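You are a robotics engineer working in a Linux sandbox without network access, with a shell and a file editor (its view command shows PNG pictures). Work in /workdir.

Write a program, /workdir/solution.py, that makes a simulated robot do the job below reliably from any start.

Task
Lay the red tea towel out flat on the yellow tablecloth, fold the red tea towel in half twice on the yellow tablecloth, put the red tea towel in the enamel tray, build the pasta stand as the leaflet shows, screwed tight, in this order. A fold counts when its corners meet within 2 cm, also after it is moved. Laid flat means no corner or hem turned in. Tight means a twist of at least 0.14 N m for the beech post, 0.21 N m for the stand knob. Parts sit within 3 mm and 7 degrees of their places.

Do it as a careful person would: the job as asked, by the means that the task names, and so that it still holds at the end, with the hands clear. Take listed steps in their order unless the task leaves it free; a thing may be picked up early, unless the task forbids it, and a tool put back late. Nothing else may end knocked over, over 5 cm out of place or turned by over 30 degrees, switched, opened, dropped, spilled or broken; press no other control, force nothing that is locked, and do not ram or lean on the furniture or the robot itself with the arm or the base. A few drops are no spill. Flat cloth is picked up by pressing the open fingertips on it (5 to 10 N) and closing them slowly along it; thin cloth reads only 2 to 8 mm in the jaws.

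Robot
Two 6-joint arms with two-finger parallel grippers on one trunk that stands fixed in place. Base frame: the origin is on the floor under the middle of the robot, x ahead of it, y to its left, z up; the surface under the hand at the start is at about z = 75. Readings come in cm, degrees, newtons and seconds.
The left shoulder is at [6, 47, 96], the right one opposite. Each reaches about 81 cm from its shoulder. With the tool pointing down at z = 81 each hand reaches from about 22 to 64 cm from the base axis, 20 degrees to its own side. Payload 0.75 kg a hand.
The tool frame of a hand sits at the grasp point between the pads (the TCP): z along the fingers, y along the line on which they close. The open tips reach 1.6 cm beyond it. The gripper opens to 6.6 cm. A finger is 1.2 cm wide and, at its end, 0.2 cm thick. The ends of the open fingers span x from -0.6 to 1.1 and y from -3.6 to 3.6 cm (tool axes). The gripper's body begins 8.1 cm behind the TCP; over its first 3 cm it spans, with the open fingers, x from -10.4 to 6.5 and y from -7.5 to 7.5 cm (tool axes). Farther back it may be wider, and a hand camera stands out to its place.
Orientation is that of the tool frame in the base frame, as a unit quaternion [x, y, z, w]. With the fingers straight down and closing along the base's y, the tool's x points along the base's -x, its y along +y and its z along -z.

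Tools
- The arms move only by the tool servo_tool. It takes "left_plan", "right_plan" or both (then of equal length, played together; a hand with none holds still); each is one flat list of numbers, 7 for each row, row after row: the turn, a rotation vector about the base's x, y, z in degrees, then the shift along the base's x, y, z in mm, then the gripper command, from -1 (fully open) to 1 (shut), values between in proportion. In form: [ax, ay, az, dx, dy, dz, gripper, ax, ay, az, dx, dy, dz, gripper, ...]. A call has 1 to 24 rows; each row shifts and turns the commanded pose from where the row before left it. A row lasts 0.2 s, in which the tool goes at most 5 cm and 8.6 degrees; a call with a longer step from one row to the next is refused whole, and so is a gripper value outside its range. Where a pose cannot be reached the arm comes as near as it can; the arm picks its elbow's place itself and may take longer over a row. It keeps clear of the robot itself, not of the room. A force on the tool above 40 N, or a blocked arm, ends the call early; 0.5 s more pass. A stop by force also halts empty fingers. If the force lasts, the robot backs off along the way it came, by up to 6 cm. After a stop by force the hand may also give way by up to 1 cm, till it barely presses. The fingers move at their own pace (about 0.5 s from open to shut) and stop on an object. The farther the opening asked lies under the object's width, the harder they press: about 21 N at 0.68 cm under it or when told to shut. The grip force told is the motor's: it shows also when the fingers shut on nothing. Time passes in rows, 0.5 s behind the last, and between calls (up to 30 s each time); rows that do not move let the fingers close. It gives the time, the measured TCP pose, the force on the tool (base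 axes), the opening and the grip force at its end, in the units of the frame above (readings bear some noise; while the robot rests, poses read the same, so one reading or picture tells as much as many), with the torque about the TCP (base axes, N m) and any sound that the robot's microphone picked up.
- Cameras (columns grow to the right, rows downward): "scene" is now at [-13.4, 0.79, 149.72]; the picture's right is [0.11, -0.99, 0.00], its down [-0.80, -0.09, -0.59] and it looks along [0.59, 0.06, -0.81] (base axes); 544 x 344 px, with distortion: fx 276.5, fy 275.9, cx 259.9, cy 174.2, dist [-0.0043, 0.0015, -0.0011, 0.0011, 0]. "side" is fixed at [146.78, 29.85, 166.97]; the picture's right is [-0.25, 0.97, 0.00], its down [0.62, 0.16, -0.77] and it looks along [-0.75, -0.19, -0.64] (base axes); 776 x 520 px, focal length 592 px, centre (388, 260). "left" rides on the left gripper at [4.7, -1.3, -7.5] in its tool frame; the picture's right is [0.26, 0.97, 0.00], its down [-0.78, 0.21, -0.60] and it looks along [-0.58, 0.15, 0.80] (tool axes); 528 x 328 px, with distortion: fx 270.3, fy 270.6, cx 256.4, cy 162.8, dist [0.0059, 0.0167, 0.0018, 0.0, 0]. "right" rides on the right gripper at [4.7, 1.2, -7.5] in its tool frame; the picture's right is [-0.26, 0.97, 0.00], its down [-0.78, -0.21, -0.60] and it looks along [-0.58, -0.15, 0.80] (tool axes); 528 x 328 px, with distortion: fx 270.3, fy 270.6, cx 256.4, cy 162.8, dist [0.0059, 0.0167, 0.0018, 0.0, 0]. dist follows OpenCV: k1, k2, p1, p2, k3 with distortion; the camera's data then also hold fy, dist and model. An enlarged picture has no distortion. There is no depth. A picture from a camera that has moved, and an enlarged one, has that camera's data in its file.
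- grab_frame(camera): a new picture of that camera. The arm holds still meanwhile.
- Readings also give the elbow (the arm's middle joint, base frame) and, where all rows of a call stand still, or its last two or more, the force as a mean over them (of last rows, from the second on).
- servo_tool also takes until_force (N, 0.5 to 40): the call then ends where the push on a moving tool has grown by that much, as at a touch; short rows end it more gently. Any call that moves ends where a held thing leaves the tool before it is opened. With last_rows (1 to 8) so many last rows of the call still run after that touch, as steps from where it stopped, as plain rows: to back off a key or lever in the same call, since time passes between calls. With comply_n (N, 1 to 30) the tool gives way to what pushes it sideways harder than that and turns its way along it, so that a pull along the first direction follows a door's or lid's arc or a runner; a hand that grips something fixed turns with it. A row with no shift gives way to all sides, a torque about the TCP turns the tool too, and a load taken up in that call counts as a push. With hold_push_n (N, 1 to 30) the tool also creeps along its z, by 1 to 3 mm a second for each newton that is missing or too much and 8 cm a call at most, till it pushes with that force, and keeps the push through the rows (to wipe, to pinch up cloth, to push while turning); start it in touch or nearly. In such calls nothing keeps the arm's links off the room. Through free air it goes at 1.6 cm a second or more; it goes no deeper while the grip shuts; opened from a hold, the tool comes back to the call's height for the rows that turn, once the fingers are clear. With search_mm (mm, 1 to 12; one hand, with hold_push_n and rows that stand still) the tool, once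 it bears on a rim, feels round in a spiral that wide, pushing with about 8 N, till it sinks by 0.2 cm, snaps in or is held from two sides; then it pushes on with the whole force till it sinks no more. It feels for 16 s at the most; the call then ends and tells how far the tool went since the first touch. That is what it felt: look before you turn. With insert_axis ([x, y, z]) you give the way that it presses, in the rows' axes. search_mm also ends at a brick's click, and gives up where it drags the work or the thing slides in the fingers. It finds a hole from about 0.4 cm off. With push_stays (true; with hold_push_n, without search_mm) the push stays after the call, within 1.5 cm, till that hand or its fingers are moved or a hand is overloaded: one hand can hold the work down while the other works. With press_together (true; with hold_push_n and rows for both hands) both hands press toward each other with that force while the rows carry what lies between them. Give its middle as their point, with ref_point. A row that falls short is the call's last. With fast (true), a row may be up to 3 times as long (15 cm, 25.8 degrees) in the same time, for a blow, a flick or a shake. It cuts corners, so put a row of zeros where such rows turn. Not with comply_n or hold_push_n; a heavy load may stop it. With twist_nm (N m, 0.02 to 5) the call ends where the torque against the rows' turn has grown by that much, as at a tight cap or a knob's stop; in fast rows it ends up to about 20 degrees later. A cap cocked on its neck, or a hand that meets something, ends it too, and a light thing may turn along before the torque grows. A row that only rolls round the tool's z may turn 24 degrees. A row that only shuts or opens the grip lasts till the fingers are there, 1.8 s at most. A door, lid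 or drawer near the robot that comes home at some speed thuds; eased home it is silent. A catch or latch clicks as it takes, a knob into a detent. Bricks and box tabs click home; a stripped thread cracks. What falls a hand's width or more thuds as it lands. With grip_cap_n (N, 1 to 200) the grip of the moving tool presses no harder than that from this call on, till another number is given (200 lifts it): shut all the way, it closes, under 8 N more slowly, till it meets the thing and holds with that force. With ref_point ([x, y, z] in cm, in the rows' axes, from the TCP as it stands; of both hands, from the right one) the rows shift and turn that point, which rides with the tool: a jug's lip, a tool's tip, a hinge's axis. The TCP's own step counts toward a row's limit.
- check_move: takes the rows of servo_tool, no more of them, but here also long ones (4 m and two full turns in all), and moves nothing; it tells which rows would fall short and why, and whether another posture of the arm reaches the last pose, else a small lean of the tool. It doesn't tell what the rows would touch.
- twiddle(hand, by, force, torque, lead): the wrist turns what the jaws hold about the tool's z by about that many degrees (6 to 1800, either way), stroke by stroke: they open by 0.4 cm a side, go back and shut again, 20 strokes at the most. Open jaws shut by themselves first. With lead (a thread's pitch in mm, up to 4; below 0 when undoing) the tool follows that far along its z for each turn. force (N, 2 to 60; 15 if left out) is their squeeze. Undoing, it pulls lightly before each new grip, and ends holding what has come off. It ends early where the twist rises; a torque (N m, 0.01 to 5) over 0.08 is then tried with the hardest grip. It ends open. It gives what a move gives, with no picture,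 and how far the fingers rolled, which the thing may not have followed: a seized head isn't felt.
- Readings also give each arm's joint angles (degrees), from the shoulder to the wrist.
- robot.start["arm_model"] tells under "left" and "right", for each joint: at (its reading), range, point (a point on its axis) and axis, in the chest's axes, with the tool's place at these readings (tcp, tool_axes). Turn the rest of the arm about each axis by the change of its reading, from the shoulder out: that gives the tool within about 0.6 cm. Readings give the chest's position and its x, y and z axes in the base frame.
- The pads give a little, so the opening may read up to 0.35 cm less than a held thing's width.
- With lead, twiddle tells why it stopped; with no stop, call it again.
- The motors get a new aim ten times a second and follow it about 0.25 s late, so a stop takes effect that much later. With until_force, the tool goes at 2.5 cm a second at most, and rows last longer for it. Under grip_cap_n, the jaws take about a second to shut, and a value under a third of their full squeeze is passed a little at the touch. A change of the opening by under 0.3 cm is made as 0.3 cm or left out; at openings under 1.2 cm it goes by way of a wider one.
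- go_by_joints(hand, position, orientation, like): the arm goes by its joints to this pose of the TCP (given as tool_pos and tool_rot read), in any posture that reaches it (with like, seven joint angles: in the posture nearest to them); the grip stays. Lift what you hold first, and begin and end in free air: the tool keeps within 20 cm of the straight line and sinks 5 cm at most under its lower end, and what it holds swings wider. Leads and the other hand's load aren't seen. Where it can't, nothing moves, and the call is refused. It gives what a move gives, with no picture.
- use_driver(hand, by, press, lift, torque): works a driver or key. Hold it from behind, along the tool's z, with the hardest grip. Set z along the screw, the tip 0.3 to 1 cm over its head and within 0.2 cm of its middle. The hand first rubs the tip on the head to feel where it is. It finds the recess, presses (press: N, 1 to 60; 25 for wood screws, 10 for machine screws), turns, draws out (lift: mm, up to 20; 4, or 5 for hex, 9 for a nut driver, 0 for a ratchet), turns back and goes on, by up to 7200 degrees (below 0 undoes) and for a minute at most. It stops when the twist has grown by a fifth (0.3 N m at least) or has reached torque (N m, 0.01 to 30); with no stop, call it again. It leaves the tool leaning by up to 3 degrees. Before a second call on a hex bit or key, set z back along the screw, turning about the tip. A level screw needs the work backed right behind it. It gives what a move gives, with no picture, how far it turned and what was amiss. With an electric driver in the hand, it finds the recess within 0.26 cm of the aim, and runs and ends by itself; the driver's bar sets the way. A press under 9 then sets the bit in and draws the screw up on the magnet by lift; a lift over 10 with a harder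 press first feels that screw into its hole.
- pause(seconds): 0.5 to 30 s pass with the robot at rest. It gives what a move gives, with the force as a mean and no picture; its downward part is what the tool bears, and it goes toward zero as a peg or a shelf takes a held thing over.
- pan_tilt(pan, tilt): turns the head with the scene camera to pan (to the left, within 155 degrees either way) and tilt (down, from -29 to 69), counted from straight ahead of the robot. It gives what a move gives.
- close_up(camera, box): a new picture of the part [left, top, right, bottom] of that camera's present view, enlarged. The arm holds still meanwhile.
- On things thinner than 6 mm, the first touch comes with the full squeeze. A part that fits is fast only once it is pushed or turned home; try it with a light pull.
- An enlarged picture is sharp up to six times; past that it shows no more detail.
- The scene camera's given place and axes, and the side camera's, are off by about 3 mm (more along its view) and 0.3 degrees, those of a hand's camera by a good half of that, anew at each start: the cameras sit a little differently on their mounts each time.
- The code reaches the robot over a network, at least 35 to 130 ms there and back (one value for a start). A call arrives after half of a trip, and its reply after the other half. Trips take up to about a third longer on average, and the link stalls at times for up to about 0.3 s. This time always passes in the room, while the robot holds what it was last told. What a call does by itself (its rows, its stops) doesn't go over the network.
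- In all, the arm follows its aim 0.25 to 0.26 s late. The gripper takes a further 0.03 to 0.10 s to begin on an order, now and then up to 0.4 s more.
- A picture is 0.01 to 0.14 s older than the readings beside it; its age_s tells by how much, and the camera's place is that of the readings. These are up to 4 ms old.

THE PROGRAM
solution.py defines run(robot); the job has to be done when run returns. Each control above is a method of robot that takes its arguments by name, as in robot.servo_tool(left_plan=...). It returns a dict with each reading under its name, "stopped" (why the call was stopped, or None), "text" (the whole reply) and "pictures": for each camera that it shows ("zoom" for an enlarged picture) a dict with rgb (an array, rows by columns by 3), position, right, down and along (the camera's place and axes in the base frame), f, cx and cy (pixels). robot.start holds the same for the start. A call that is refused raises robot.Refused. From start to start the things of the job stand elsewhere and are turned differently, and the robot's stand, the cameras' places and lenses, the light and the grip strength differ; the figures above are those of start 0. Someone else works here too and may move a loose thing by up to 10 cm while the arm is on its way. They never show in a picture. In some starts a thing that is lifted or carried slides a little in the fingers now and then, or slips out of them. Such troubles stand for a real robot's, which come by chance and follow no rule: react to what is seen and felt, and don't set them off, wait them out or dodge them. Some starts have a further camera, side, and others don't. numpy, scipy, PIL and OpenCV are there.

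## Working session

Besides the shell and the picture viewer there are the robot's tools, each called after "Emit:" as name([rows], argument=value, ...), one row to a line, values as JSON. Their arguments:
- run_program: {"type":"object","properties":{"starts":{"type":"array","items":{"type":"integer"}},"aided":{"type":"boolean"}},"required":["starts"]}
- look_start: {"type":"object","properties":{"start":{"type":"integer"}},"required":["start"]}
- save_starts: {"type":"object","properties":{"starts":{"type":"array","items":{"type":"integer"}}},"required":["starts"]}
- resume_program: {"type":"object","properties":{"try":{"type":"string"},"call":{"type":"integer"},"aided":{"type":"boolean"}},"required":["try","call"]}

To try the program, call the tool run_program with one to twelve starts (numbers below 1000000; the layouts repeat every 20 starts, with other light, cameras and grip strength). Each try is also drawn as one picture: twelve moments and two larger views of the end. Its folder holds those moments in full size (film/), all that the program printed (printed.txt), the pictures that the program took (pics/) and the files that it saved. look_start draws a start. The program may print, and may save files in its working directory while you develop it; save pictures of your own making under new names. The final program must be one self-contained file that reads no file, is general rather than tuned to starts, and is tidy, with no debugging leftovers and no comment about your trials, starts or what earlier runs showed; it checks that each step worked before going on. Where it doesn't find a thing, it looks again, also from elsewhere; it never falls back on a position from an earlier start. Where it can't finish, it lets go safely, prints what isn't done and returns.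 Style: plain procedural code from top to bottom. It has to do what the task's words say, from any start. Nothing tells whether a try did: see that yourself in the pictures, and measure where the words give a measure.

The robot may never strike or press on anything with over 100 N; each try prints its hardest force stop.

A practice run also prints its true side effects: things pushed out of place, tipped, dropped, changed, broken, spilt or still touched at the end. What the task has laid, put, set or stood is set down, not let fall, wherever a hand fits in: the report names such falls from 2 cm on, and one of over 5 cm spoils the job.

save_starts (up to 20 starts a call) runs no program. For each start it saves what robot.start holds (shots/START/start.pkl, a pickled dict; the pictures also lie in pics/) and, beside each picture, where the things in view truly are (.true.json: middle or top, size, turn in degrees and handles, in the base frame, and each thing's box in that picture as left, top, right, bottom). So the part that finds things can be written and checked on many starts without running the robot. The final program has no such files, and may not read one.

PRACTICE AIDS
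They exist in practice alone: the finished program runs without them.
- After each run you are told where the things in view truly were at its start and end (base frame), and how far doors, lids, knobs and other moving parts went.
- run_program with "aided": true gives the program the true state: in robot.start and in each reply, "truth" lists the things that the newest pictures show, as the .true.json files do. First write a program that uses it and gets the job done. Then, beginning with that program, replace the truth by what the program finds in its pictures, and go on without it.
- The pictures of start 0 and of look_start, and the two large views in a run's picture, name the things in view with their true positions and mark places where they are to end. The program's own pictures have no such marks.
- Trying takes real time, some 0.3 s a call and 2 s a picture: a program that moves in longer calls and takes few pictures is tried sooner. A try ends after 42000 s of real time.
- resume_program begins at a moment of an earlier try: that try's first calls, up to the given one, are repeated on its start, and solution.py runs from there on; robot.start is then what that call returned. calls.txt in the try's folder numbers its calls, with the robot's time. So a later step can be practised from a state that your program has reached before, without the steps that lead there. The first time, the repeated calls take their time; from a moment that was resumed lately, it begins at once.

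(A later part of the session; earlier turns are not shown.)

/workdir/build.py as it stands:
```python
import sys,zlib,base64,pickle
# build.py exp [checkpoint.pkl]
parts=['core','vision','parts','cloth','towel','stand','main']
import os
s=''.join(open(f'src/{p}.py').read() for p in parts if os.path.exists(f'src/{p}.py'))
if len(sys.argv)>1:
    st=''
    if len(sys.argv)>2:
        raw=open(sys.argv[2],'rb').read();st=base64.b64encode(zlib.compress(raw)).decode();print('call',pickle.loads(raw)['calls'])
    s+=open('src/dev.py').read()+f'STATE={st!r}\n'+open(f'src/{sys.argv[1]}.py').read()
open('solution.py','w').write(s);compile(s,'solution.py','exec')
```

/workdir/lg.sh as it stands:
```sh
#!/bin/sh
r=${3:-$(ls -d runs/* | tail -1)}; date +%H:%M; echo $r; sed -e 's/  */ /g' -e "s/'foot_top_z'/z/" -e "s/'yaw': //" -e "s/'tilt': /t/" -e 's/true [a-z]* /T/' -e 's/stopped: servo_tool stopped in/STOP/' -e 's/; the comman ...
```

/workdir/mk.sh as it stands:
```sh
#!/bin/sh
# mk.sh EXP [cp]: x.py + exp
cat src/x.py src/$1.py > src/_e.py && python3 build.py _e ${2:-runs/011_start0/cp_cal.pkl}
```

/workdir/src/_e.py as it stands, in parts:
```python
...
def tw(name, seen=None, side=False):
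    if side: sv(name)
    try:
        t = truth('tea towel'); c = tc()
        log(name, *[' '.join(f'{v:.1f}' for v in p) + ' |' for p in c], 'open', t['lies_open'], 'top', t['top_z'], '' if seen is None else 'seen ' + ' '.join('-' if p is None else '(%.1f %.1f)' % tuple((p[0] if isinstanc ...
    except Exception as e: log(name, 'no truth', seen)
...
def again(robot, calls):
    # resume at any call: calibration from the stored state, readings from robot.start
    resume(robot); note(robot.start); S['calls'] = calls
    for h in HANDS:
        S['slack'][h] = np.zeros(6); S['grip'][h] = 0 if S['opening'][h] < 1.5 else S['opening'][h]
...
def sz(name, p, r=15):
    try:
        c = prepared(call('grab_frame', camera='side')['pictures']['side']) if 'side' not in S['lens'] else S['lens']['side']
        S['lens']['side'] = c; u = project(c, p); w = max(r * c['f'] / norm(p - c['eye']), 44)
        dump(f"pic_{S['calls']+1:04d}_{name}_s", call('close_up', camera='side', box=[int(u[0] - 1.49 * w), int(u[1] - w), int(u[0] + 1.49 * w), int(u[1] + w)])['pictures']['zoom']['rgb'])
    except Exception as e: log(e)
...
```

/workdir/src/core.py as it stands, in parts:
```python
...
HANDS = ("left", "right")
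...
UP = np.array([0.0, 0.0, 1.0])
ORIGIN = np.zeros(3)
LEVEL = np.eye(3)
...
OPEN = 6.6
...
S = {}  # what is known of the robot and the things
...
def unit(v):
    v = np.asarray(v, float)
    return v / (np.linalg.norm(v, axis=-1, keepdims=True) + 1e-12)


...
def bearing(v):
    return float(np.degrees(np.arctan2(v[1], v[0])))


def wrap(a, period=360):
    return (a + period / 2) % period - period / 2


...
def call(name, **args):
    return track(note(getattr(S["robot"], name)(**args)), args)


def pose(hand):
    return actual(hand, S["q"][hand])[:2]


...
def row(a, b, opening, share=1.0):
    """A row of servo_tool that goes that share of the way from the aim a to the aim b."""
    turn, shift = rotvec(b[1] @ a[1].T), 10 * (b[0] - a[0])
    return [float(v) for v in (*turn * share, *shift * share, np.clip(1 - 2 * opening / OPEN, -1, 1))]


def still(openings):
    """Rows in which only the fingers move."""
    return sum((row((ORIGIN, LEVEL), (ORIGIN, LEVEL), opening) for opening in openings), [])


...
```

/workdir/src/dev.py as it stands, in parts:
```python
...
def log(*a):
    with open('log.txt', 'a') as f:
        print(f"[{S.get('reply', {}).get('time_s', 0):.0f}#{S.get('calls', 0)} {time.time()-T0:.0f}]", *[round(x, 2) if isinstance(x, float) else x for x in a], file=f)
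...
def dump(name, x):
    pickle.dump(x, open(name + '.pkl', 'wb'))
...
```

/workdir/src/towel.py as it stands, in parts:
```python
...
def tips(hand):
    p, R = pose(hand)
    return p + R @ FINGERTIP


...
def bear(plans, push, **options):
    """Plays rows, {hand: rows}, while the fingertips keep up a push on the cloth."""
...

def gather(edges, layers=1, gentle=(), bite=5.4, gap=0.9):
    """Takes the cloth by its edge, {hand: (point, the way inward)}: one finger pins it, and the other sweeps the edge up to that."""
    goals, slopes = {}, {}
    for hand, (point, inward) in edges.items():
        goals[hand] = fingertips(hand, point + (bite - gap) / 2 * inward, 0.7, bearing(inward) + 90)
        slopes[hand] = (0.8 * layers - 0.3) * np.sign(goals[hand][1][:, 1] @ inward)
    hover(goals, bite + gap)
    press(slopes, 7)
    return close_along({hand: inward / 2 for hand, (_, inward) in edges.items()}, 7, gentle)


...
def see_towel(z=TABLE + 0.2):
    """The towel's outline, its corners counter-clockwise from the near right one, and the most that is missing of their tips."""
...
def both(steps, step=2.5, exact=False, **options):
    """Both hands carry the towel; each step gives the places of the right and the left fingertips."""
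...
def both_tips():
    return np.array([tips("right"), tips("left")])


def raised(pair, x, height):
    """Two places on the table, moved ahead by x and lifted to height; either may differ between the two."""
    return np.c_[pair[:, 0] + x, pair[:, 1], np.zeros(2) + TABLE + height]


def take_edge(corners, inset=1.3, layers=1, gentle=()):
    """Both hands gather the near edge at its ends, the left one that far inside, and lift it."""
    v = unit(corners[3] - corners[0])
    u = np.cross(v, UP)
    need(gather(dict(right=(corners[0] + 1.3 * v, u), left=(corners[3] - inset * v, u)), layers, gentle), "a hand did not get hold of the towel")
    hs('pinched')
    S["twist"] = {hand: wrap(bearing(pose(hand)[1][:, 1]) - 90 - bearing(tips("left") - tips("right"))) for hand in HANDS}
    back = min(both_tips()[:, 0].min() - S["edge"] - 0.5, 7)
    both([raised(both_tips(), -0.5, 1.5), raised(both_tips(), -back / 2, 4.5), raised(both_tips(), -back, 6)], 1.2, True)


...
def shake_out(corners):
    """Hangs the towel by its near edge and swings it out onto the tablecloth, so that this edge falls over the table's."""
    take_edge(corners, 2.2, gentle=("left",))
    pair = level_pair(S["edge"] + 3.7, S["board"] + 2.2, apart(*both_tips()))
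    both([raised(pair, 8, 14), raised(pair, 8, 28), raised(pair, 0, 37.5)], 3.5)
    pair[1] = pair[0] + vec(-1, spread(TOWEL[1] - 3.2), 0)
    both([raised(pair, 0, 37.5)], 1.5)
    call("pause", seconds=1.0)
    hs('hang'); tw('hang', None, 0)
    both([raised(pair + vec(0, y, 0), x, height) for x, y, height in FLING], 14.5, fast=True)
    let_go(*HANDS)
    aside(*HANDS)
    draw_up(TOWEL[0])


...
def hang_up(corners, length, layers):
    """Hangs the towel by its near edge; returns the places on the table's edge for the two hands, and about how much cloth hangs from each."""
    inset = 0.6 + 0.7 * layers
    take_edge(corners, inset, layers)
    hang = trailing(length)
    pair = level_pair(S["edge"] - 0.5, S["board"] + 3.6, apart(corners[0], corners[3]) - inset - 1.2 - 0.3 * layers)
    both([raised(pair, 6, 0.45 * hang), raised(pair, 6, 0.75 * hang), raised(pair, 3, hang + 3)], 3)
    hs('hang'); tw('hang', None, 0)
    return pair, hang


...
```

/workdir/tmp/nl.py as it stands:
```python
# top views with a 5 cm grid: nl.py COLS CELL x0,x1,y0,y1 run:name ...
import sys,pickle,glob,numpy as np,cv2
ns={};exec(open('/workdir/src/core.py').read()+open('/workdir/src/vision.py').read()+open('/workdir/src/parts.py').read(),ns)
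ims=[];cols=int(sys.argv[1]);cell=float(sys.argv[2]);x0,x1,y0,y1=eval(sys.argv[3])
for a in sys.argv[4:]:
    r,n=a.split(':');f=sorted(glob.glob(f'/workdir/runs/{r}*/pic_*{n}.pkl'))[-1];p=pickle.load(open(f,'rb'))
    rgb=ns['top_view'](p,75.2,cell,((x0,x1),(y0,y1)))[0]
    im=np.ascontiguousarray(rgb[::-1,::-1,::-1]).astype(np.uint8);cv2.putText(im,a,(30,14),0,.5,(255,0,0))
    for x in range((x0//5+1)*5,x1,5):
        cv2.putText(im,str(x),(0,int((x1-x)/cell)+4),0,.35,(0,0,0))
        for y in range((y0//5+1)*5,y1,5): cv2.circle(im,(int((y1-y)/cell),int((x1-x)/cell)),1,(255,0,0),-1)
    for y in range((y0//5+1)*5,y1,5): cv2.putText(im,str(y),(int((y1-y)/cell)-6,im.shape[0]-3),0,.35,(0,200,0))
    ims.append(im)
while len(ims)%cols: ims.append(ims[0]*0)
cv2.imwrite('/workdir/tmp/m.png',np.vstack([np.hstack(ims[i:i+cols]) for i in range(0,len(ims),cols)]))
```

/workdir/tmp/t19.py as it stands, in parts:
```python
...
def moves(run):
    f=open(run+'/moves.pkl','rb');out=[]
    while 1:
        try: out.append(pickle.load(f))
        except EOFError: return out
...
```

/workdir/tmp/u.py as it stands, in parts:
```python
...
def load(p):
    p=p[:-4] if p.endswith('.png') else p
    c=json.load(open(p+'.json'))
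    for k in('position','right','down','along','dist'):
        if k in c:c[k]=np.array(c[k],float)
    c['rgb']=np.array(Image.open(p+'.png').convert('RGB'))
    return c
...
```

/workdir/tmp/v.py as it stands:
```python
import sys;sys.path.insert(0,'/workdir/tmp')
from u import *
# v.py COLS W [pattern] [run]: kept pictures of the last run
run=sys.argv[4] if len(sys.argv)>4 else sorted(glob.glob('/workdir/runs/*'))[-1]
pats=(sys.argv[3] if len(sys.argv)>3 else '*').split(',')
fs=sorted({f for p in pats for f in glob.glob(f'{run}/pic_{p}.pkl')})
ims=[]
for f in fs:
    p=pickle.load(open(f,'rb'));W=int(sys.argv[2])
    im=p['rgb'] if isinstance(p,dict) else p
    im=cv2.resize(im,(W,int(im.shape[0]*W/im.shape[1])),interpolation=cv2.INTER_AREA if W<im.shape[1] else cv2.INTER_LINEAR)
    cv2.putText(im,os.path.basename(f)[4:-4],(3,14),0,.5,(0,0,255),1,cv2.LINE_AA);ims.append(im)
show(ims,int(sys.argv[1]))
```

```bash
cd /workdir && ls runs | tail -12 && ./lg.sh 'zzzz' 220 | head -60; cat tmp/tv.sh
```

```text
056_start0
057_start0
058_start0
059_start0
060_start0
061_start0
062_start0
063_start0
064_start0
065_start0
066_start0
067_start0
15:54
runs/067_start0
193#115 seen 25.7 33.4 75.1 | 25.1 33.0 75.1 | 52.7 34.4 75.1 | 53.6 34.9 75.5 | open 0.53 top 76.2 seen (26.4 15.2) (53.2 16.2) (53.6 34.8) (25.6 33.0)
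201#118 bear left [27.2 30.7 75.] t-1.85 o6.26 F[-0.3 1.2 10.6] right [28. 17.1 75.5] t-1.86 o6.34 F[-0.2 -1. 3.]
202#119 bear left [27.1 30.8 75.] t-1.22 o6.37 F[0.3 0.4 11.8] right [27.9 17.2 75.5] t-1.50 o6.34 F[-3.7 -10.1 8.8]
205#120 bear left [29.4 30.9 75.1] t-0.80 o1.22 F[-6.5 1.9 8.9] right [30.1 17.8 75.6] t-1.55 o0.58 F[-7.1 -10.9 9.8]
205#120 pinched left [29.4 30.9 75.1] t-0.80 o1.22 F[-6.5 1.9 8.9] right [30.1 17.8 75.6] t-1.55 o0.58 F[-7.1 -10.9 9.8]
208#121 exact? left [23.8 30.6 81.4] t-0.92 o1.15 F[3.1 -3.7 -3.6] right [24.2 17.2 79.] t-7.16 o0.32 F[0. 0.6 -2.8]
210#122 exact? left [22.7 31.1 80.7] t0.55 o1.15 F[0.7 -0.9 2.4] right [24. 17.9 81.] t-7.73 o0.32 F[3.9 10.6 -2.7]
211#124 taken left [23.2 30.9 81.1] t-0.33 o1.15 F[0.2 1.6 -4.9] right [24. 17.9 81.] t-7.74 o0.32 F[3.5 10.8 -2.6]
211#124 taken 22.4 33.4 82.7 | 21.0 29.1 72.5 | 45.7 33.5 75.1 | 46.4 33.9 75.6 | open 0.44 top 83.2 
211#124 hang [9.52 10.29]
214#125 hang left [25.1 28.8 101.6] t-0.14 o1.15 F[1. 0.3 -4.1] right [25.3 16.2 102.2] t-8.85 o0.32 F[3.4 13.1 3.4]
214#125 hang 24.6 31.4 103.1 | 25.3 17.4 90.9 | 27.2 24.6 75.1 | 27.9 29.9 77.2 | open 0.14 top 104.5 
214#125 checkpoint hang
217#126 exact? left [19.9 28.5 89.9] t0.37 o1.15 F[-0.4 0.5 3.4] right [19.8 14.9 90.6] t-4.34 o0.32 F[-0.6 -4.9 0.9]
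218#127 exact? left [19.8 28.6 89.8] t0.37 o1.15 F[0.3 -0.8 2.8] right [19.8 15.2 89.5] t-4.16 o0.32 F[-2.6 -11. -0.5]
223#128 exact? left [36.5 28.6 80.6] t0.25 o1.15 F[-4.1 2. 1.2] right [36.5 15.1 80.7] t-12.40 o0.32 F[-0.9 -2.3 1.4]
224#129 exact? left [37.1 28.5 81.1] t0.19 o1.15 F[-1.7 1.1 -2.5] right [37.1 15.4 80.8] t-12.82 o0.32 F[-6.5 -11.3 1.5]
224#130 bands [7.8 6.7 7.7 8.6 8.7] guess 8.05
224#130 drawn left [37.1 28.5 81.1] t0.19 o1.15 F[-1.7 1.1 -2.5] right [37.1 15.4 80.8] t-12.82 o0.32 F[-6.5 -11.3 1.5]
224#130 drawn 36.4 30.9 82.6 | 26.3 18.6 75.5 | 20.7 22.6 65.6 | 19.8 29.4 68.1 | open 0.34 top 83.1 
224#130 over [6.8 7.7] hang [23.48 24.52]
226#131 exact? left [39.7 28.8 80.7] t0.39 o1.15 F[-4.5 2.2 0.2] right [38.8 15.4 80.4] t-13.26 o0.32 F[6.7 12.8 -1.9]
227#132 exact? left [39.9 28.6 81.1] t0.20 o1.15 F[-1.1 -0.5 -2.8] right [39. 15.1 80.2] t-12.58 o0.32 F[0.4 1.9 -3.5]
228#134 bands [2.3 3.7 4.9 5.7 5.8] guess 5.67
228#134 drawn left [39.9 28.7 81.1] t0.13 o1.15 F[-0.5 -0.2 -3.3] right [39.2 15.6 81.3] t-13.30 o0.32 F[-1.3 -1.2 -2.2]
228#134 drawn 39.5 31.1 82.6 | 28.8 19.1 75.4 | 20.2 22.9 68.5 | 20.2 30.1 71.1 | open 0.39 top 83.7 
228#134 over [1.3 4.8] hang [20.28 24.47]
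228#134 checkpoint half
232#135 exact? left [22.2 28.4 78.8] t-1.50 o1.19 F[3.9 -4.1 3.2] right [28.7 15.5 78.9] t-16.93 o0.32 F[3.2 16.2 -2.]
234#136 exact? left [22.2 28.4 78.7] t-1.50 o1.19 F[2.4 -5.8 1.7] right [28.9 15.5 78.9] t-18.00 o0.32 F[-4.8 -5.2 1.1]
235#137 over left [22.3 28.4 78.7] t-1.52 o1.19 F[3.4 -7.5 2.3] right [29. 15.5 78.2] t-17.68 o0.32 F[-6.4 -4. 2.]
235#138 over 20.5 30.1 80.3 | 26.7 19.9 75.3 | 20.6 21.9 66.0 | 20.4 29.2 67.4 | open 0.24 top 80.6 
243#142 checkpoint let
243#143 seen 20.6 27.8 73.8 | 26.8 19.9 75.3 | 20.4 21.9 66.0 | 20.2 29.4 67.5 | open 0.26 top 78.7 seen (22.6 9.8) (36.4 15.0) (29.8 32.8) (21.8 28.8)
250#146 bear left [31.8 23. 75.4] t0.19 o0.0 F[-0.8 1.8 4.6] right [26.2 -11.9 93.2] t-1.51 o3.53 F[3.4 6.2 -0.4]
252#147 stroked left [39.8 22.6 75.3] t-0.16 o0.0 F[-7.5 3. 8.] right [26.2 -11.9 93.2] t-1.51 o3.53 F[3. 5.6 -0.7]
257#150 seen 28.7 28.4 75.4 | 33.9 19.8 75.6 | 20.3 23.1 73.5 | 22.0 30.1 75.5 | open 0.36 top 78.6 seen (26.8 10.4) (43.8 14.4) (38.8 32.2) (22.4 29.8)
257#150 ERR fold2 01:10.1(-5.2,8.7) 32:7.4(1.7,6.9) 03:6.9(6.7,-1.6) 12:14.2(13.6,-3.4) 02:10.1(8.4,5.3) 13:15.7(11.9,-10.3)
257#150 checkpoint fold2
#!/bin/sh
# tv.sh COLS CELL AREA: top views of all scene pictures of the last run -> tmp/m.png; side pictures -> tmp/m1.png
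cd /workdir; r=$(ls -d runs/* | tail -1); n=$(basename $r | cut -c1-3)
python3 tmp/v.py ${4:-3} ${5:-500} '*_s' 2>/dev/null && cp tmp/m.png tmp/m1.png
python3 tmp/nl.py ${1:-3} ${2:-0.09} ${3:-17,66,8,52} $(ls $r | grep _scene | sed -e "s/pic_0*/$n:/" -e 's/.pkl//')
python3 - <<'E2'
import cv2,numpy as np,glob
if glob.glob(sorted(glob.glob('/workdir/runs/*'))[-1]+'/*_s.pkl'):
    a,b=cv2.imread('/workdir/tmp/m.png'),cv2.imread('/workdir/tmp/m1.png');W=max(a.shape[1],b.shape[1])
    cv2.imwrite('/workdir/tmp/m.png',np.vstack([np.pad(i,((0,0),(0,W-i.shape[1]),(0,0))) for i in (a,b)]))
E2
```

```bash
cd /workdir && cat tmp/u.py | head -60; head -8 runs/067_start0/calls.txt; sed -n 114,122p runs/067_start0/calls.txt | cut -c1-250; cat runs/066_start0/log.txt | cut -c1-220
```

```text
import json,pickle,numpy as np,cv2,glob,os
from PIL import Image
def load(p):
    p=p[:-4] if p.endswith('.png') else p
    c=json.load(open(p+'.json'))
    for k in('position','right','down','along','dist'):
        if k in c:c[k]=np.array(c[k],float)
    c['rgb']=np.array(Image.open(p+'.png').convert('RGB'))
    return c
def proj(c,P):
    P=np.asarray(P,float);d=P-c['position']
    z=d@c['along'];x=d@c['right']/z;y=d@c['down']/z
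    if 'dist' in c:
        k1,k2,p1,p2,k3=c['dist'];r2=x*x+y*y;s=1+k1*r2+k2*r2**2+k3*r2**3
        x,y=x*s+2*p1*x*y+p2*(r2+2*x*x),y*s+p1*(r2+2*y*y)+2*p2*x*y
    return np.stack([c['cx']+c['f']*x,c['cy']+c.get('fy',c['f'])*y],-1)
def top(c,x0,x1,y0,y1,z,s):
    X,Y=np.meshgrid(np.arange(x1,x0,-1/s),np.arange(y1,y0,-1/s),indexing='ij')
    uv=proj(c,np.stack([X,Y,np.full_like(X,z)],-1)).astype(np.float32)
    return cv2.remap(c['rgb'],uv[...,0]-.5,uv[...,1]-.5,cv2.INTER_LINEAR)
def grid(im,x0,x1,y0,y1,s,step=10):
    im=im.copy()
    for x in range(int(np.ceil(x0/step))*step,int(x1),step):
        r=int((x1-x)*s);cv2.line(im,(0,r),(im.shape[1],r),(0,120,255),1);cv2.putText(im,str(x),(2,r-2),0,.4,(0,0,255),1)
    for y in range(int(np.ceil(y0/step))*step,int(y1),step):
        r=int((y1-y)*s);cv2.line(im,(r,0),(r,im.shape[0]),(0,120,255),1);cv2.putText(im,str(y),(r+2,12),0,.4,(0,0,255),1)
    return im
def show(ims,cols=2,out='/workdir/tmp/m.png',W=None):
    if W: ims=[cv2.resize(i,(W,int(i.shape[0]*W/i.shape[1])),interpolation=cv2.INTER_AREA if W<i.shape[1] else cv2.INTER_LINEAR) for i in ims]
    H=max(i.shape[0] for i in ims);W=max(i.shape[1] for i in ims)
    rows=(len(ims)+cols-1)//cols
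    M=np.zeros((H*rows,W*cols,3),np.uint8)
    for k,i in enumerate(ims):
        if i.ndim==2:i=np.dstack([i]*3)
        M[(k//cols)*H:(k//cols)*H+i.shape[0],(k%cols)*W:(k%cols)*W+i.shape[1]]=i
    Image.fromarray(M).save(out)
def lib(*files):
    ns={}
    for f in files: exec(compile(open(f'/workdir/src/{f}.py').read(),f,'exec'),ns)
    return ns
def overlay(ns,pic,shapes,covers=(),col=(0,255,0),im=None,s=1):
    if im is None: im=cv2.resize(pic['rgb'],None,fx=s,fy=s,interpolation=cv2.INTER_LINEAR)
    _,px,_=ns['edges'](pic,shapes,covers)
    for u in px: cv2.circle(im,tuple(int(v) for v in np.round(((u+.5)*s-.5)*16)),10,col,-1,cv2.LINE_AA,4)
    return im
def fit_params(ns,pics,fn,x0,sig,widths=(6,4,3,2,2,1.5),covers=None):
    """fn(x,k)->shapes for picture k"""
    from scipy.optimize import least_squares
    x=np.array(x0,float);sig=np.array(sig,float)
    def raw(pic,shapes):
        h=ns['hidden'];ins=ns['inside']
        ns['hidden']=lambda p,e,s:np.zeros(len(p),bool);ns['inside']=lambda pic,px,m=0:np.ones(len(px),bool)
        q={k:v for k,v in pic.items() if k!='blind'}
        r=ns['edges'](q,shapes);ns['hidden']=h;ns['inside']=ins
        return r
    for w in widths:
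        A=[];b=[];W=[]
        for k,pic in enumerate(pics):
            sh=fn(x,k);P,px,n=ns['edges'](pic,sh,covers[k] if covers else ())
            if len(P)<3: continue
1 2.5 s servo_tool
2 3.6 s pan_tilt
3 3.7 s grab_frame
4 3.8 s close_up
5 6.2 s servo_tool
6 7.6 s servo_tool
7 8.8 s servo_tool
8 11.2 s servo_tool
114 193.4 s close_up
115 193.6 s close_up
116 197.9 s servo_tool
117 199.5 s servo_tool
118 201.1 s servo_tool
119 202.3 s servo_tool
120 205.1 s servo_tool
121 208.2 s servo_tool
122 209.8 s servo_tool
[193#115 206] seen 25.7 33.4 75.1 | 25.1 33.0 75.1 | 52.7 34.4 75.1 | 53.6 34.9 75.5 | open 0.53 top 76.2 seen (26.4 15.2) (53.2 16.2) (53.6 34.8) (25.4 33.0)
[201#118 230]     bear left [27.3 30.8 75. ] t-1.46 o6.23 F[0.2 1.1 9.3] right [ 26.1 -12.   92.9] t-0.44 o4.97 F[ 2.9  5.4 -0.7]
[201#118 230]     pressed left [27.3 30.8 75. ] t-1.46 o6.23 F[0.2 1.1 9.3] right [ 26.1 -12.   92.9] t-0.44 o4.97 F[ 2.9  5.4 -0.7]
[201#119 232] pressed grasp 0.0 {'left': 6.23, 'right': 4.97}
[203#120 248]     bear left [27.7 31.  75.1] t-1.16 o4.46 F[-6.7  3.1  9.4] right [ 26.1 -12.   92.9] t-0.41 o4.97 F[ 2.7  5.5 -0.8]
[203#121 250] o4.5 grasp 0.1 {'left': 4.46, 'right': 4.97}
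[203#121 250] c 25.4 33.4 75.1 | 25.5 32.8 75.1 | 52.0 34.6 75.1 | 52.8 35.1 75.5 | open 0.51 top 76.2 
[205#122 266]     bear left [28.5 31.  75. ] t-1.12 o2.74 F[-7.8  3.  12.4] right [ 26.1 -12.   92.9] t-0.41 o4.97 F[ 2.3  5.3 -0.6]
[205#123 268] o2.7 grasp 0.0 {'left': 2.74, 'right': 4.97}
[205#123 268] c 26.8 33.4 75.9 | 27.5 32.6 75.1 | 52.0 34.6 75.1 | 52.8 35.1 75.5 | open 0.5 top 76.9 
[207#124 285]     bear left [29.5 31.1 75.1] t-1.03 o0.9 F[-5.9 -0.1 12.8] right [ 26.1 -12.   92.9] t-0.41 o4.97 F[ 3.   5.1 -1.7]
[207#125 286] o0 grasp 21.4 {'left': 0.9, 'right': 4.97}
[207#125 286] c 28.8 33.2 75.8 | 29.1 32.6 75.0 | 52.0 34.8 75.1 | 52.7 35.2 75.5 | open 0.48 top 77.2 
[208#127 300] up1.5 grasp 20.9 {'left': 0.79, 'right': 4.97}
[210#129 311] up6 grasp 21.7 {'left': 0.79, 'right': 4.97}
[210#129 311] up 27.2 33.0 81.7 | 27.7 32.4 80.9 | 50.5 35.2 75.1 | 51.0 36.0 75.5 | open 0.48 top 83.2 
[210#129 311]      left [27.8 30.8 80.9] t-2.10 o0.79 F[ 4.6 -3.3 -3.5] right [ 26.1 -12.   92.9] t-0.41 o4.97 F[ 3.   5.2 -1.5]
```

```bash
cd /workdir && cat > tmp/mv.py <<'E'
import sys,pickle,numpy as np
sys.path.insert(0,'/workdir/tmp'); import u
ns=u.lib('core','vision','parts','cloth','towel'); np.set_printoptions(precision=2,suppress=True,linewidth=200)
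ns['S'].update(pickle.load(open('/workdir/runs/065_start0/cp_turned.pkl','rb')))
f=open(sys.argv[1]+'/moves.pkl','rb'); lo,hi=int(sys.argv[2]),int(sys.argv[3])
def tip(h,q):
    p,R,_=ns['actual'](h,q); return p+R@ns['FINGERTIP'],R
while True:
    try: c,before,ways,after,k=pickle.load(f)
    except EOFError: break
    if lo<=c<=hi:
        for h in ways:
            g,Rg=tip(h,ways[h][-1]);a,Ra=tip(h,after[h][0])
            print(c,h,'goal',g,'err',a-g,'rot',ns['rotvec'](Ra@Rg.T),'dq',after[h][0]-ways[h][-1],'slack',after[h][1],'q',after[h][0].round(0))
E
python3 tmp/mv.py runs/067_start0 116 117; python3 tmp/mv.py runs/066_start0 116 117;  grep -n 'bear\|pinched' runs/062_start0/log.txt | head -5 | cut -c1-200; python3 tmp/mv.py runs/062_start0 49 52
```

```text
116 right goal [27.72 16.66 79.7 ] err [-0.42 -0.67 -0.82] rot [-0.27  0.9  -0.3 ] dq [-0.06 -0.88  3.33  1.45 -1.75 -0.93] slack [ 0.13  1.05  0.36  0.1  -0.14 -0.12] q [ 67.  56.  55.  21.  43. -38.]
116 left goal [27.17 30.92 79.7 ] err [-0.54  0.33  0.1 ] rot [ 2.02  1.1  -0.03] dq [ 0.92  0.04 -0.38 -1.5   2.43  2.08] slack [ 0.13  1.05  0.36  0.1  -0.14 -0.12] q [ 38.   4. 139.   2.  38. 128.]
117 right goal [27.72 16.66 75.7 ] err [-0.01 -0.04  0.43] rot [ 0.04 -0.11  0.04] dq [ 0.01 -0.62  0.41 -0.15  0.13  0.08] slack [ 0.12  1.05 -0.36  0.1  -0.14 -0.12] q [ 67.  60.  52.  21.  41. -39.]
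117 left goal [27.17 30.92 75.7 ] err [-0.22 -0.17 -0.19] rot [0.09 0.11 0.11] dq [ 0.6   0.39  0.06  0.01 -0.32  0.69] slack [-0.13  1.05  0.36  0.1  -0.14 -0.12] q [ 38.  13. 140.   4.  26. 127.]
116 left goal [27.14 30.91 79.7 ] err [-0.59  0.36  0.13] rot [1.95 1.19 0.05] dq [ 0.84 -0.09 -0.3  -1.33  2.51  1.96] slack [ 0.13  1.05  0.36  0.1  -0.14 -0.12] q [ 38.   4. 139.   2.  38. 128.]
117 left goal [27.14 30.91 75.7 ] err [-0.14 -0.03 -0.05] rot [ 0.14 -0.12  0.42] dq [ 0.39  0.    0.2  -0.4  -0.22  1.17] slack [-0.13  1.05  0.36  0.1  -0.14 -0.12] q [ 38.  12. 141.   3.  26. 127.]
2:[87#51 16]     bear left [27.7 41.  75. ] t-1.11 o6.19 F[0.6 0.6 6.8] right [30.2 16.8 75.5] t-1.38 o6.3 F[0.4 0.6 3. ]
3:[88#52 22]     bear left [27.6 41.  75. ] t-0.81 o6.3 F[-1.2  1.  15.6] right [30.2 16.9 75.5] t-1.28 o6.3 F[ -5.4 -11.2   9. ]
4:[89#53 27]     bear left [27.5 41.  75. ] t-0.54 o6.34 F[ 1.5 -0.2  8.9] right [30.2 17.  75.6] t-0.33 o6.34 F[ -5.  -10.6   9.6]
5:[92#54 42]     bear left [29.8 41.2 75. ] t0.53 o0.29 F[-9.2 -0.3 15.1] right [32.2 17.6 75.6] t0.22 o0.54 F[-7.9 -9.4  8.6]
6:[92#54 42]     pinched left [29.8 41.2 75. ] t0.53 o0.29 F[-9.2 -0.3 15.1] right [32.2 17.6 75.6] t0.22 o0.54 F[-7.9 -9.4  8.6]
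49 right goal [29.73 16.11 79.7 ] err [-0.06 -0.58 -0.97] rot [-0.78  0.9  -0.36] dq [-0.29  0.17  1.34  0.74 -0.33 -0.37] slack [ 0.13  1.05  0.36  0.1  -0.14 -0.12] q [ 64.  57.  53.  26.  44. -46.]
49 left goal [27.56 41.05 79.7 ] err [-0.4   0.47  0.41] rot [2.05 1.38 0.37] dq [ 0.67 -0.61 -0.58 -2.72  3.07  3.24] slack [ 0.13  1.05  0.36  0.1  -0.14 -0.12] q [ 15.  -3. 147.   0.  36. 110.]
50 right goal [29.73 16.11 75.7 ] err [0.26 0.18 0.37] rot [0.35 0.22 0.16] dq [-0.29  0.26 -1.15  0.38  0.84 -0.31] slack [ 0.13  1.05 -0.36  0.1  -0.14 -0.12] q [ 64.  61.  51.  28.  42. -48.]
50 left goal [27.56 41.05 75.7 ] err [-0.04 -0.02 -0.17] rot [0.22 0.26 0.  ] dq [ 0.22  0.54 -0.15 -0.36 -0.09  0.56] slack [-0.13  1.05  0.36  0.1  -0.14 -0.12] q [ 15.   8. 149.   3.  22. 107.]
```

```bash
cd /workdir && python3 - <<'E'
s=open('src/towel.py').read()
s=s.replace('''def gather(edges, layers=1, gentle=(), bite=5.4, gap=0.9):
    """Takes the cloth by its edge, {hand: (point, the way inward)}: one finger pins it, and the other sweeps the edge up to that."""
    goals, slopes = {}, {}
''','''def gather(edges, layers=1, gentle=(), bite=5.4):
    """Takes the cloth by its edge, {hand: (point, the way inward)}: one finger pins it that far in, and the other sweeps the edge up to that."""
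    goals, slopes, gap = {}, {}, min(OPEN - bite, 0.9)
''')
s=s.replace('''def take_edge(corners, inset=1.3, layers=1, gentle=()):''','''def take_edge(corners, inset, bite, layers=1, gentle=()):''')
s=s.replace('''layers, gentle), "a hand did not''','''layers, gentle, bite), "a hand did not''')
s=s.replace('take_edge(corners, 2.2, gentle=("left",))','take_edge(corners, 2.2, 5.4, gentle=("left",))')
s=s.replace('take_edge(corners, inset, layers)','take_edge(corners, inset, 5.35 + 0.35 * layers, layers)')
open('src/towel.py','w').write(s)
E
./mk.sh e26 runs/065_start0/cp_turned.pkl
```

```text
call 114
```

Emit:
resume_program(try="065_start0", call=114, aided=true)

```text
start 0: the program ran to its end; ended at 255 s after 34 calls; force stops 0; side effects: towel tray was pushed out of place; picture: runs/068_start0/film.png
truly, at the start (base frame, cm): red tea towel middle [46.5, 27.4, 76.0], its own corners [[29.7, 34.5, 75.1], [28.4, 21.3, 75.1], [63.8, 21.8, 75.1], [61.5, 36.3, 75.1]], 51% lying open; yellow tablecloth top [58.6, 16.1, 75.0], turned -90.0 degrees; towel tray top [39.6, 48.6, 75.4], turned -75.0 degrees; marble foot middle [50.1, 3.1, 77.6], turned -90.0 degrees; walnut hub middle [34.6, 5.1, 77.0], turned -90.0 degrees; brass washer middle [49.1, -12.9, 76.9], turned -90.0 degrees; drying rod middle [36.1, -2.4, 77.1], turned -90.0 degrees; drying rod middle [36.1, -6.2, 77.1], turned -90.0 degrees; drying rod middle [36.1, -10.0, 77.1], turned -90.0 degrees; drying rod middle [36.1, -13.8, 77.1], turned -90.0 degrees; drying rod middle [36.1, -17.6, 77.1], turned -90.0 degrees; drying rod middle [36.1, -21.4, 77.1], turned -90.0 degrees; drying rod middle [36.1, -25.2, 77.1], turned -90.0 degrees; drying rod middle [36.1, -29.0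, 77.1], turned -90.0 degrees; beech post middle [55.6, -17.8, 77.7], turned 0.0 degrees; stand knob middle [49.1, -20.9, 77.4], turned -90.0 degrees
truly, at the end (base frame, cm): red tea towel middle [32.2, 20.6, 75.7], its own corners [[26.1, 32.8, 75.3], [25.9, 30.6, 75.7], [35.1, 18.9, 75.3], [21.1, 22.8, 74.7]], 31% lying open; yellow tablecloth top [58.6, 16.1, 75.0], turned -90.0 degrees; towel tray top [39.9, 59.2, 75.4], turned -90.0 degrees; marble foot middle [50.1, 3.1, 77.6], turned -90.0 degrees; walnut hub middle [34.6, 5.1, 77.0], turned -90.0 degrees; brass washer middle [49.1, -12.9, 76.9], turned -90.0 degrees; drying rod middle [36.1, -2.4, 77.1], turned -90.0 degrees; drying rod middle [36.1, -6.2, 77.1], turned -90.0 degrees; drying rod middle [36.1, -10.0, 77.1], turned -90.0 degrees; drying rod middle [36.1, -13.8, 77.1], turned -90.0 degrees; drying rod middle [36.1, -17.6, 77.1], turned -90.0 degrees; drying rod middle [36.1, -21.4, 77.1], turned -90.0 degrees; drying rod middle [36.1, -25.2, 77.1], turned -90.0 degrees; drying rod middle [36.1, -29.0, 77.1], turned -90.0 degrees; beech post middle [55.6, -17.8, 77.7], turned 0.0 degrees; stand knob middle [49.1, -20.9, 77.4], turned -90.0 degrees
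```

```bash
cd /workdir && ./lg.sh 'exact\|spread\|stroked\|checkp' 200; tmp/tv.sh 7 0.14 17,52,8,38 4 370
```

```text
16:03
runs/068_start0
193#115 seen 25.7 33.4 75.1 | 25.1 33.0 75.1 | 52.7 34.4 75.1 | 53.6 34.9 75.5 | open 0.53 top 76.2 seen (26.4 15.2) (53.2 16.2) (53.6 34.8) (25.6 33.0)
201#118 bear left [27.7 30.8 75.] t-1.41 o6.55 F[-0.2 1.2 10.3] right [28.2 17. 75.5] t-1.67 o6.59 F[-2.6 -6.5 5.1]
204#119 bear left [30. 31. 75.1] t-1.03 o1.22 F[-6.8 1.5 7.6] right [30.4 17.7 75.6] t-1.93 o0.68 F[-7.5 -10.7 8.2]
204#119 pinched left [30. 31. 75.1] t-1.03 o1.22 F[-6.8 1.5 7.6] right [30.4 17.7 75.6] t-1.93 o0.68 F[-7.5 -10.7 8.2]
211#123 taken left [23.2 30.9 81.2] t-0.27 o1.19 F[-1.2 -0.4 -3.7] right [23.5 17.7 80.9] t-7.85 o0.32 F[2.8 11.3 -1.]
211#123 taken 22.5 33.5 82.2 | 19.3 32.5 78.8 | 45.6 33.2 75.1 | 46.2 33.5 75.6 | open 0.45 top 83.1 
211#123 hang [23.69 24.79]
214#124 hang left [25.1 28.9 102.8] t0.16 o1.19 F[0.6 -0.6 -4.3] right [25.4 16.3 102.] t-10.23 o0.32 F[2.4 4.3 -1.1]
214#124 hang 24.5 31.6 103.8 | 24.2 14.8 91.1 | 26.9 25.6 75.1 | 26.1 31.6 78.0 | open 0.14 top 104.3 
224#129 bands [8.5 7.7 8.9 9.9 11.] guess 8.03
224#129 drawn left [37.9 28.6 81.2] t0.04 o1.19 F[-0.5 -0.2 -3.3] right [36.9 15.4 81.4] t-11.73 o0.32 F[-2.3 -4.4 -2.8]
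224#129 drawn 37.4 31.1 82.2 | 26.7 16.9 76.1 | 15.9 20.1 67.3 | 20.8 31.1 68.3 | open 0.37 top 83.6 
224#129 over [7.5 10.] hang [24.27 27.65]
227#131 bands [5.1 3.8 4.8 5.5 6.6] guess 5.72
227#131 drawn left [42.7 28.7 81.] t-0.22 o1.19 F[-4.8 2.1 0.5] right [40.2 15.4 81.4] t-11.94 o0.32 F[2.3 2.2 2.1]
227#131 drawn 42.6 31.4 82.0 | 30.5 18.1 75.3 | 19.4 21.2 69.2 | 19.8 31.8 74.1 | open 0.44 top 83.8 
227#131 over [4.1 5.6] hang [24.17 28.02]
234#134 over left [20.5 28.6 81.2] t-0.99 o1.19 F[1.7 -0.4 3.5] right [23.2 15.2 78.6] t-9.41 o0.32 F[-3.4 -12. 0.9]
234#135 over 19.1 30.9 82.3 | 29.0 19.1 75.3 | 20.2 20.6 68.6 | 20.1 31.6 71.8 | open 0.25 top 82.7 
241#140 seen 20.0 29.2 70.3 | 29.0 19.1 75.3 | 20.4 20.6 68.5 | 20.4 31.6 71.6 | open 0.26 top 77.8 seen (22.0 9.8) (33.6 13.4) (31.2 32.4) (21.8 31.2)
248#143 bear left [31.3 21.8 75.2] t0.04 o0.0 F[-2.5 2.1 4.3] right [26. -12. 92.8] t-1.15 o3.53 F[3.2 6.3 -0.6]
255#147 seen 26.3 30.9 75.7 | 35.5 19.1 75.3 | 21.5 23.1 74.7 | 26.5 33.0 75.3 | open 0.31 top 78.1 seen (26.8 11.4) (40.2 13.6) (40.6 31.6) (26.6 32.6)
255#147 ERR fold2 01:14.9(-9.2,11.7) 32:11.2(5.0,10.0) 03:2.2(-0.2,-2.2) 12:14.5(14.0,-3.9) 02:9.2(4.8,7.8) 13:16.6(9.0,-13.9)
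```

View /workdir/tmp/m.png

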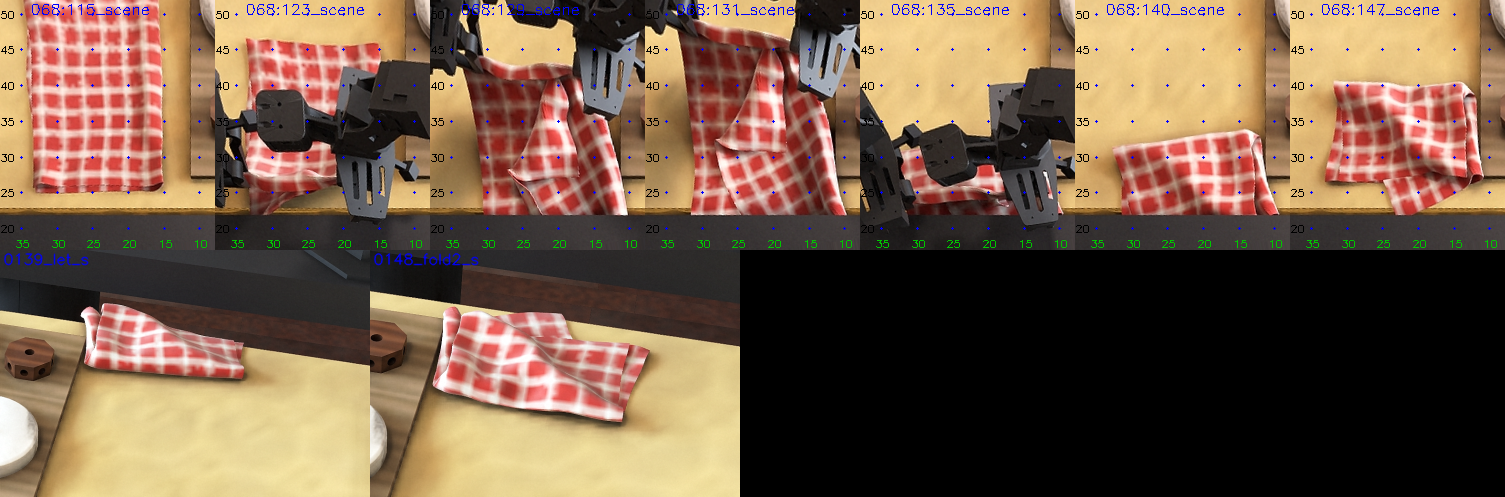

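```bash
cd /workdir && cat > src/e27.py <<'E'

def lz(name, hand='left'):
    r = call('close_up', camera=hand, box=[130, 90, 420, 270])
    dump(f"pic_{S['calls']:04d}_{name}_s", r['pictures']['zoom']['rgb']); log(name, 'grasp', r.get(hand + '_grasp_force'), S['opening']); tw(name)
def run(robot):
    again(robot, 114)
    corners = see_towel()['corners']; log(corners)
    v = unit(corners[3] - corners[0]); u = np.cross(v, UP)
    edges = dict(right=(corners[0] + 1.3 * v, u), left=(corners[3] - 2.0 * v, u))
    gather(edges, 2, (), 6.05)
    lz('shut'); sz('shut', tips('left'), 5)
    bear({'left': row((ORIGIN, LEVEL), (ORIGIN, LEVEL), 2.2)}, 7, push_stays=True); lz('open')
    bear({'left': still([0, 0])}, 7, push_stays=True); lz('reshut')
    S['twist'] = {hand: wrap(bearing(pose(hand)[1][:, 1]) - 90 - bearing(tips("left") - tips("right"))) for hand in HANDS}
    both([raised(both_tips(), -0.5, 1.5)], 1.2); lz('up1.5')
    both([raised(both_tips(), -2.5, 4.5)], 1.2); lz('up4.5'); sz('up', tips('left'), 6)
    both([raised(both_tips(), -2.5, 9)], 1.2); lz('up9')
E
./mk.sh e27 runs/065_start0/cp_turned.pkl
```

```text
call 114
```

Emit:
resume_program(try="065_start0", call=114, aided=true)

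```text
start 0: the program ran to its end; ended at 216 s after 20 calls; force stops 0; side effects: towel tray was pushed out of place; pasta towel is still touched; picture: runs/069_start0/film.png
truly, at the start (base frame, cm): red tea towel middle [46.5, 27.4, 76.0], its own corners [[29.7, 34.5, 75.1], [28.4, 21.3, 75.1], [63.8, 21.8, 75.1], [61.5, 36.3, 75.1]], 51% lying open; yellow tablecloth top [58.6, 16.1, 75.0], turned -90.0 degrees; towel tray top [39.6, 48.6, 75.4], turned -75.0 degrees; marble foot middle [50.1, 3.1, 77.6], turned -90.0 degrees; walnut hub middle [34.6, 5.1, 77.0], turned -90.0 degrees; brass washer middle [49.1, -12.9, 76.9], turned -90.0 degrees; drying rod middle [36.1, -2.4, 77.1], turned -90.0 degrees; drying rod middle [36.1, -6.2, 77.1], turned -90.0 degrees; drying rod middle [36.1, -10.0, 77.1], turned -90.0 degrees; drying rod middle [36.1, -13.8, 77.1], turned -90.0 degrees; drying rod middle [36.1, -17.6, 77.1], turned -90.0 degrees; drying rod middle [36.1, -21.4, 77.1], turned -90.0 degrees; drying rod middle [36.1, -25.2, 77.1], turned -90.0 degrees; drying rod middle [36.1, -29.0, 77.1], turned -90.0 degrees; beech post middle [55.6, -17.8, 77.7], turned 0.0 degrees; stand knob middle [49.1, -20.9, 77.4], turned -90.0 degrees
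truly, at the end (base frame, cm): red tea towel middle [32.8, 24.2, 78.5], its own corners [[45.5, 33.7, 75.6], [24.8, 32.6, 84.2], [24.6, 31.8, 83.0], [44.8, 33.3, 75.1]], 38% lying open; yellow tablecloth top [58.6, 16.1, 75.0], turned -90.0 degrees; towel tray top [39.9, 59.2, 75.4], turned -90.0 degrees; marble foot middle [50.1, 3.1, 77.6], turned -90.0 degrees; walnut hub middle [34.6, 5.1, 77.0], turned -90.0 degrees; brass washer middle [49.1, -12.9, 76.9], turned -90.0 degrees; drying rod middle [36.1, -2.4, 77.1], turned -90.0 degrees; drying rod middle [36.1, -6.2, 77.1], turned -90.0 degrees; drying rod middle [36.1, -10.0, 77.1], turned -90.0 degrees; drying rod middle [36.1, -13.8, 77.1], turned -90.0 degrees; drying rod middle [36.1, -17.6, 77.1], turned -90.0 degrees; drying rod middle [36.1, -21.4, 77.1], turned -90.0 degrees; drying rod middle [36.1, -25.2, 77.1], turned -90.0 degrees; drying rod middle [36.1, -29.0, 77.1], turned -90.0 degrees; beech post middle [55.6, -17.8, 77.7], turned 0.0 degrees; stand knob middle [49.1, -20.9, 77.4], turned -90.0 degrees
```

```bash
cd /workdir && ./lg.sh 'exact\|spread\|stroked\|checkp' 200; python3 tmp/v.py 4 480 '*_s'
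```

```text
16:11
runs/069_start0
193#115 seen 25.7 33.4 75.1 | 25.1 33.0 75.1 | 52.7 34.4 75.1 | 53.6 34.9 75.5 | open 0.53 top 76.2 seen (26.4 15.2) (53.2 16.2) (53.6 34.8) (25.6 33.0)
193#115 [[25.51 15.65 75.]
 [53.45 16.18 75.]
 [53.92 34.39 75.]
 [24.84 32.83 75.]]
201#118 bear left [27.8 30.8 75.] t-1.79 o6.55 F[-0.3 1.1 10.2] right [28.1 17. 75.5] t-1.77 o6.59 F[-3.2 -8.7 5.6]
202#119 bear left [27.7 30.9 75.] t-1.68 o6.59 F[0.4 0.5 12.2] right [28.2 17. 75.5] t-1.70 o6.59 F[-4.7 -13.4 10.]
204#120 bear left [27.6 30.9 75.] t-1.18 o6.59 F[-0.2 1.3 7.8] right [28.2 17.1 75.6] t-1.37 o6.59 F[-2.9 -8.3 7.9]
207#121 bear left [30. 31. 75.1] t-0.45 o0.79 F[-7.2 1. 8.6] right [30.4 17.7 75.6] t-1.10 o0.68 F[-7.7 -10.9 8.8]
207#122 shut grasp None {'left': 0.79, 'right': 0.68}
207#122 shut 29.2 33.0 75.9 | 29.4 32.6 75.2 | 51.9 34.5 75.1 | 52.7 35.0 75.5 | open 0.43 top 77.9 
208#124 bear left [30.1 31. 75.1] t-0.39 o2.16 F[-5.1 0.4 5.8] right [30.4 17.7 75.6] t-1.10 o0.68 F[-8.7 -10.8 9.]
208#125 open grasp None {'left': 2.16, 'right': 0.68}
208#125 open 28.8 32.9 75.2 | 29.1 32.6 75.2 | 51.9 34.5 75.1 | 52.7 35.0 75.5 | open 0.43 top 77.8 
210#126 bear left [30.2 31. 75.1] t-0.36 o0.32 F[-2.8 0.6 10.5] right [30.4 17.7 75.6] t-1.10 o0.68 F[-7.3 -10.1 8.9]
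210#127 reshut grasp None {'left': 0.32, 'right': 0.68}
210#127 reshut 29.9 33.0 75.3 | 29.8 32.6 75.1 | 51.9 34.5 75.1 | 52.7 35.0 75.5 | open 0.43 top 77.8 
212#129 up1.5 grasp None {'left': 0.29, 'right': 0.32}
212#129 up1.5 29.9 32.6 77.0 | 29.7 31.9 75.7 | 51.9 34.5 75.1 | 52.8 35.0 75.6 | open 0.43 top 78.7 
214#131 up4.5 grasp None {'left': 0.29, 'right': 0.32}
214#131 up4.5 27.6 32.9 79.6 | 27.4 31.9 78.4 | 50.3 34.0 75.1 | 51.1 34.4 75.6 | open 0.45 top 81.4 
216#134 up9 grasp None {'left': 0.29, 'right': 0.32}
216#134 up9 25.2 32.9 84.2 | 25.0 32.0 83.0 | 45.2 33.5 75.1 | 45.9 34.0 75.6 | open 0.38 top 86.4 
```

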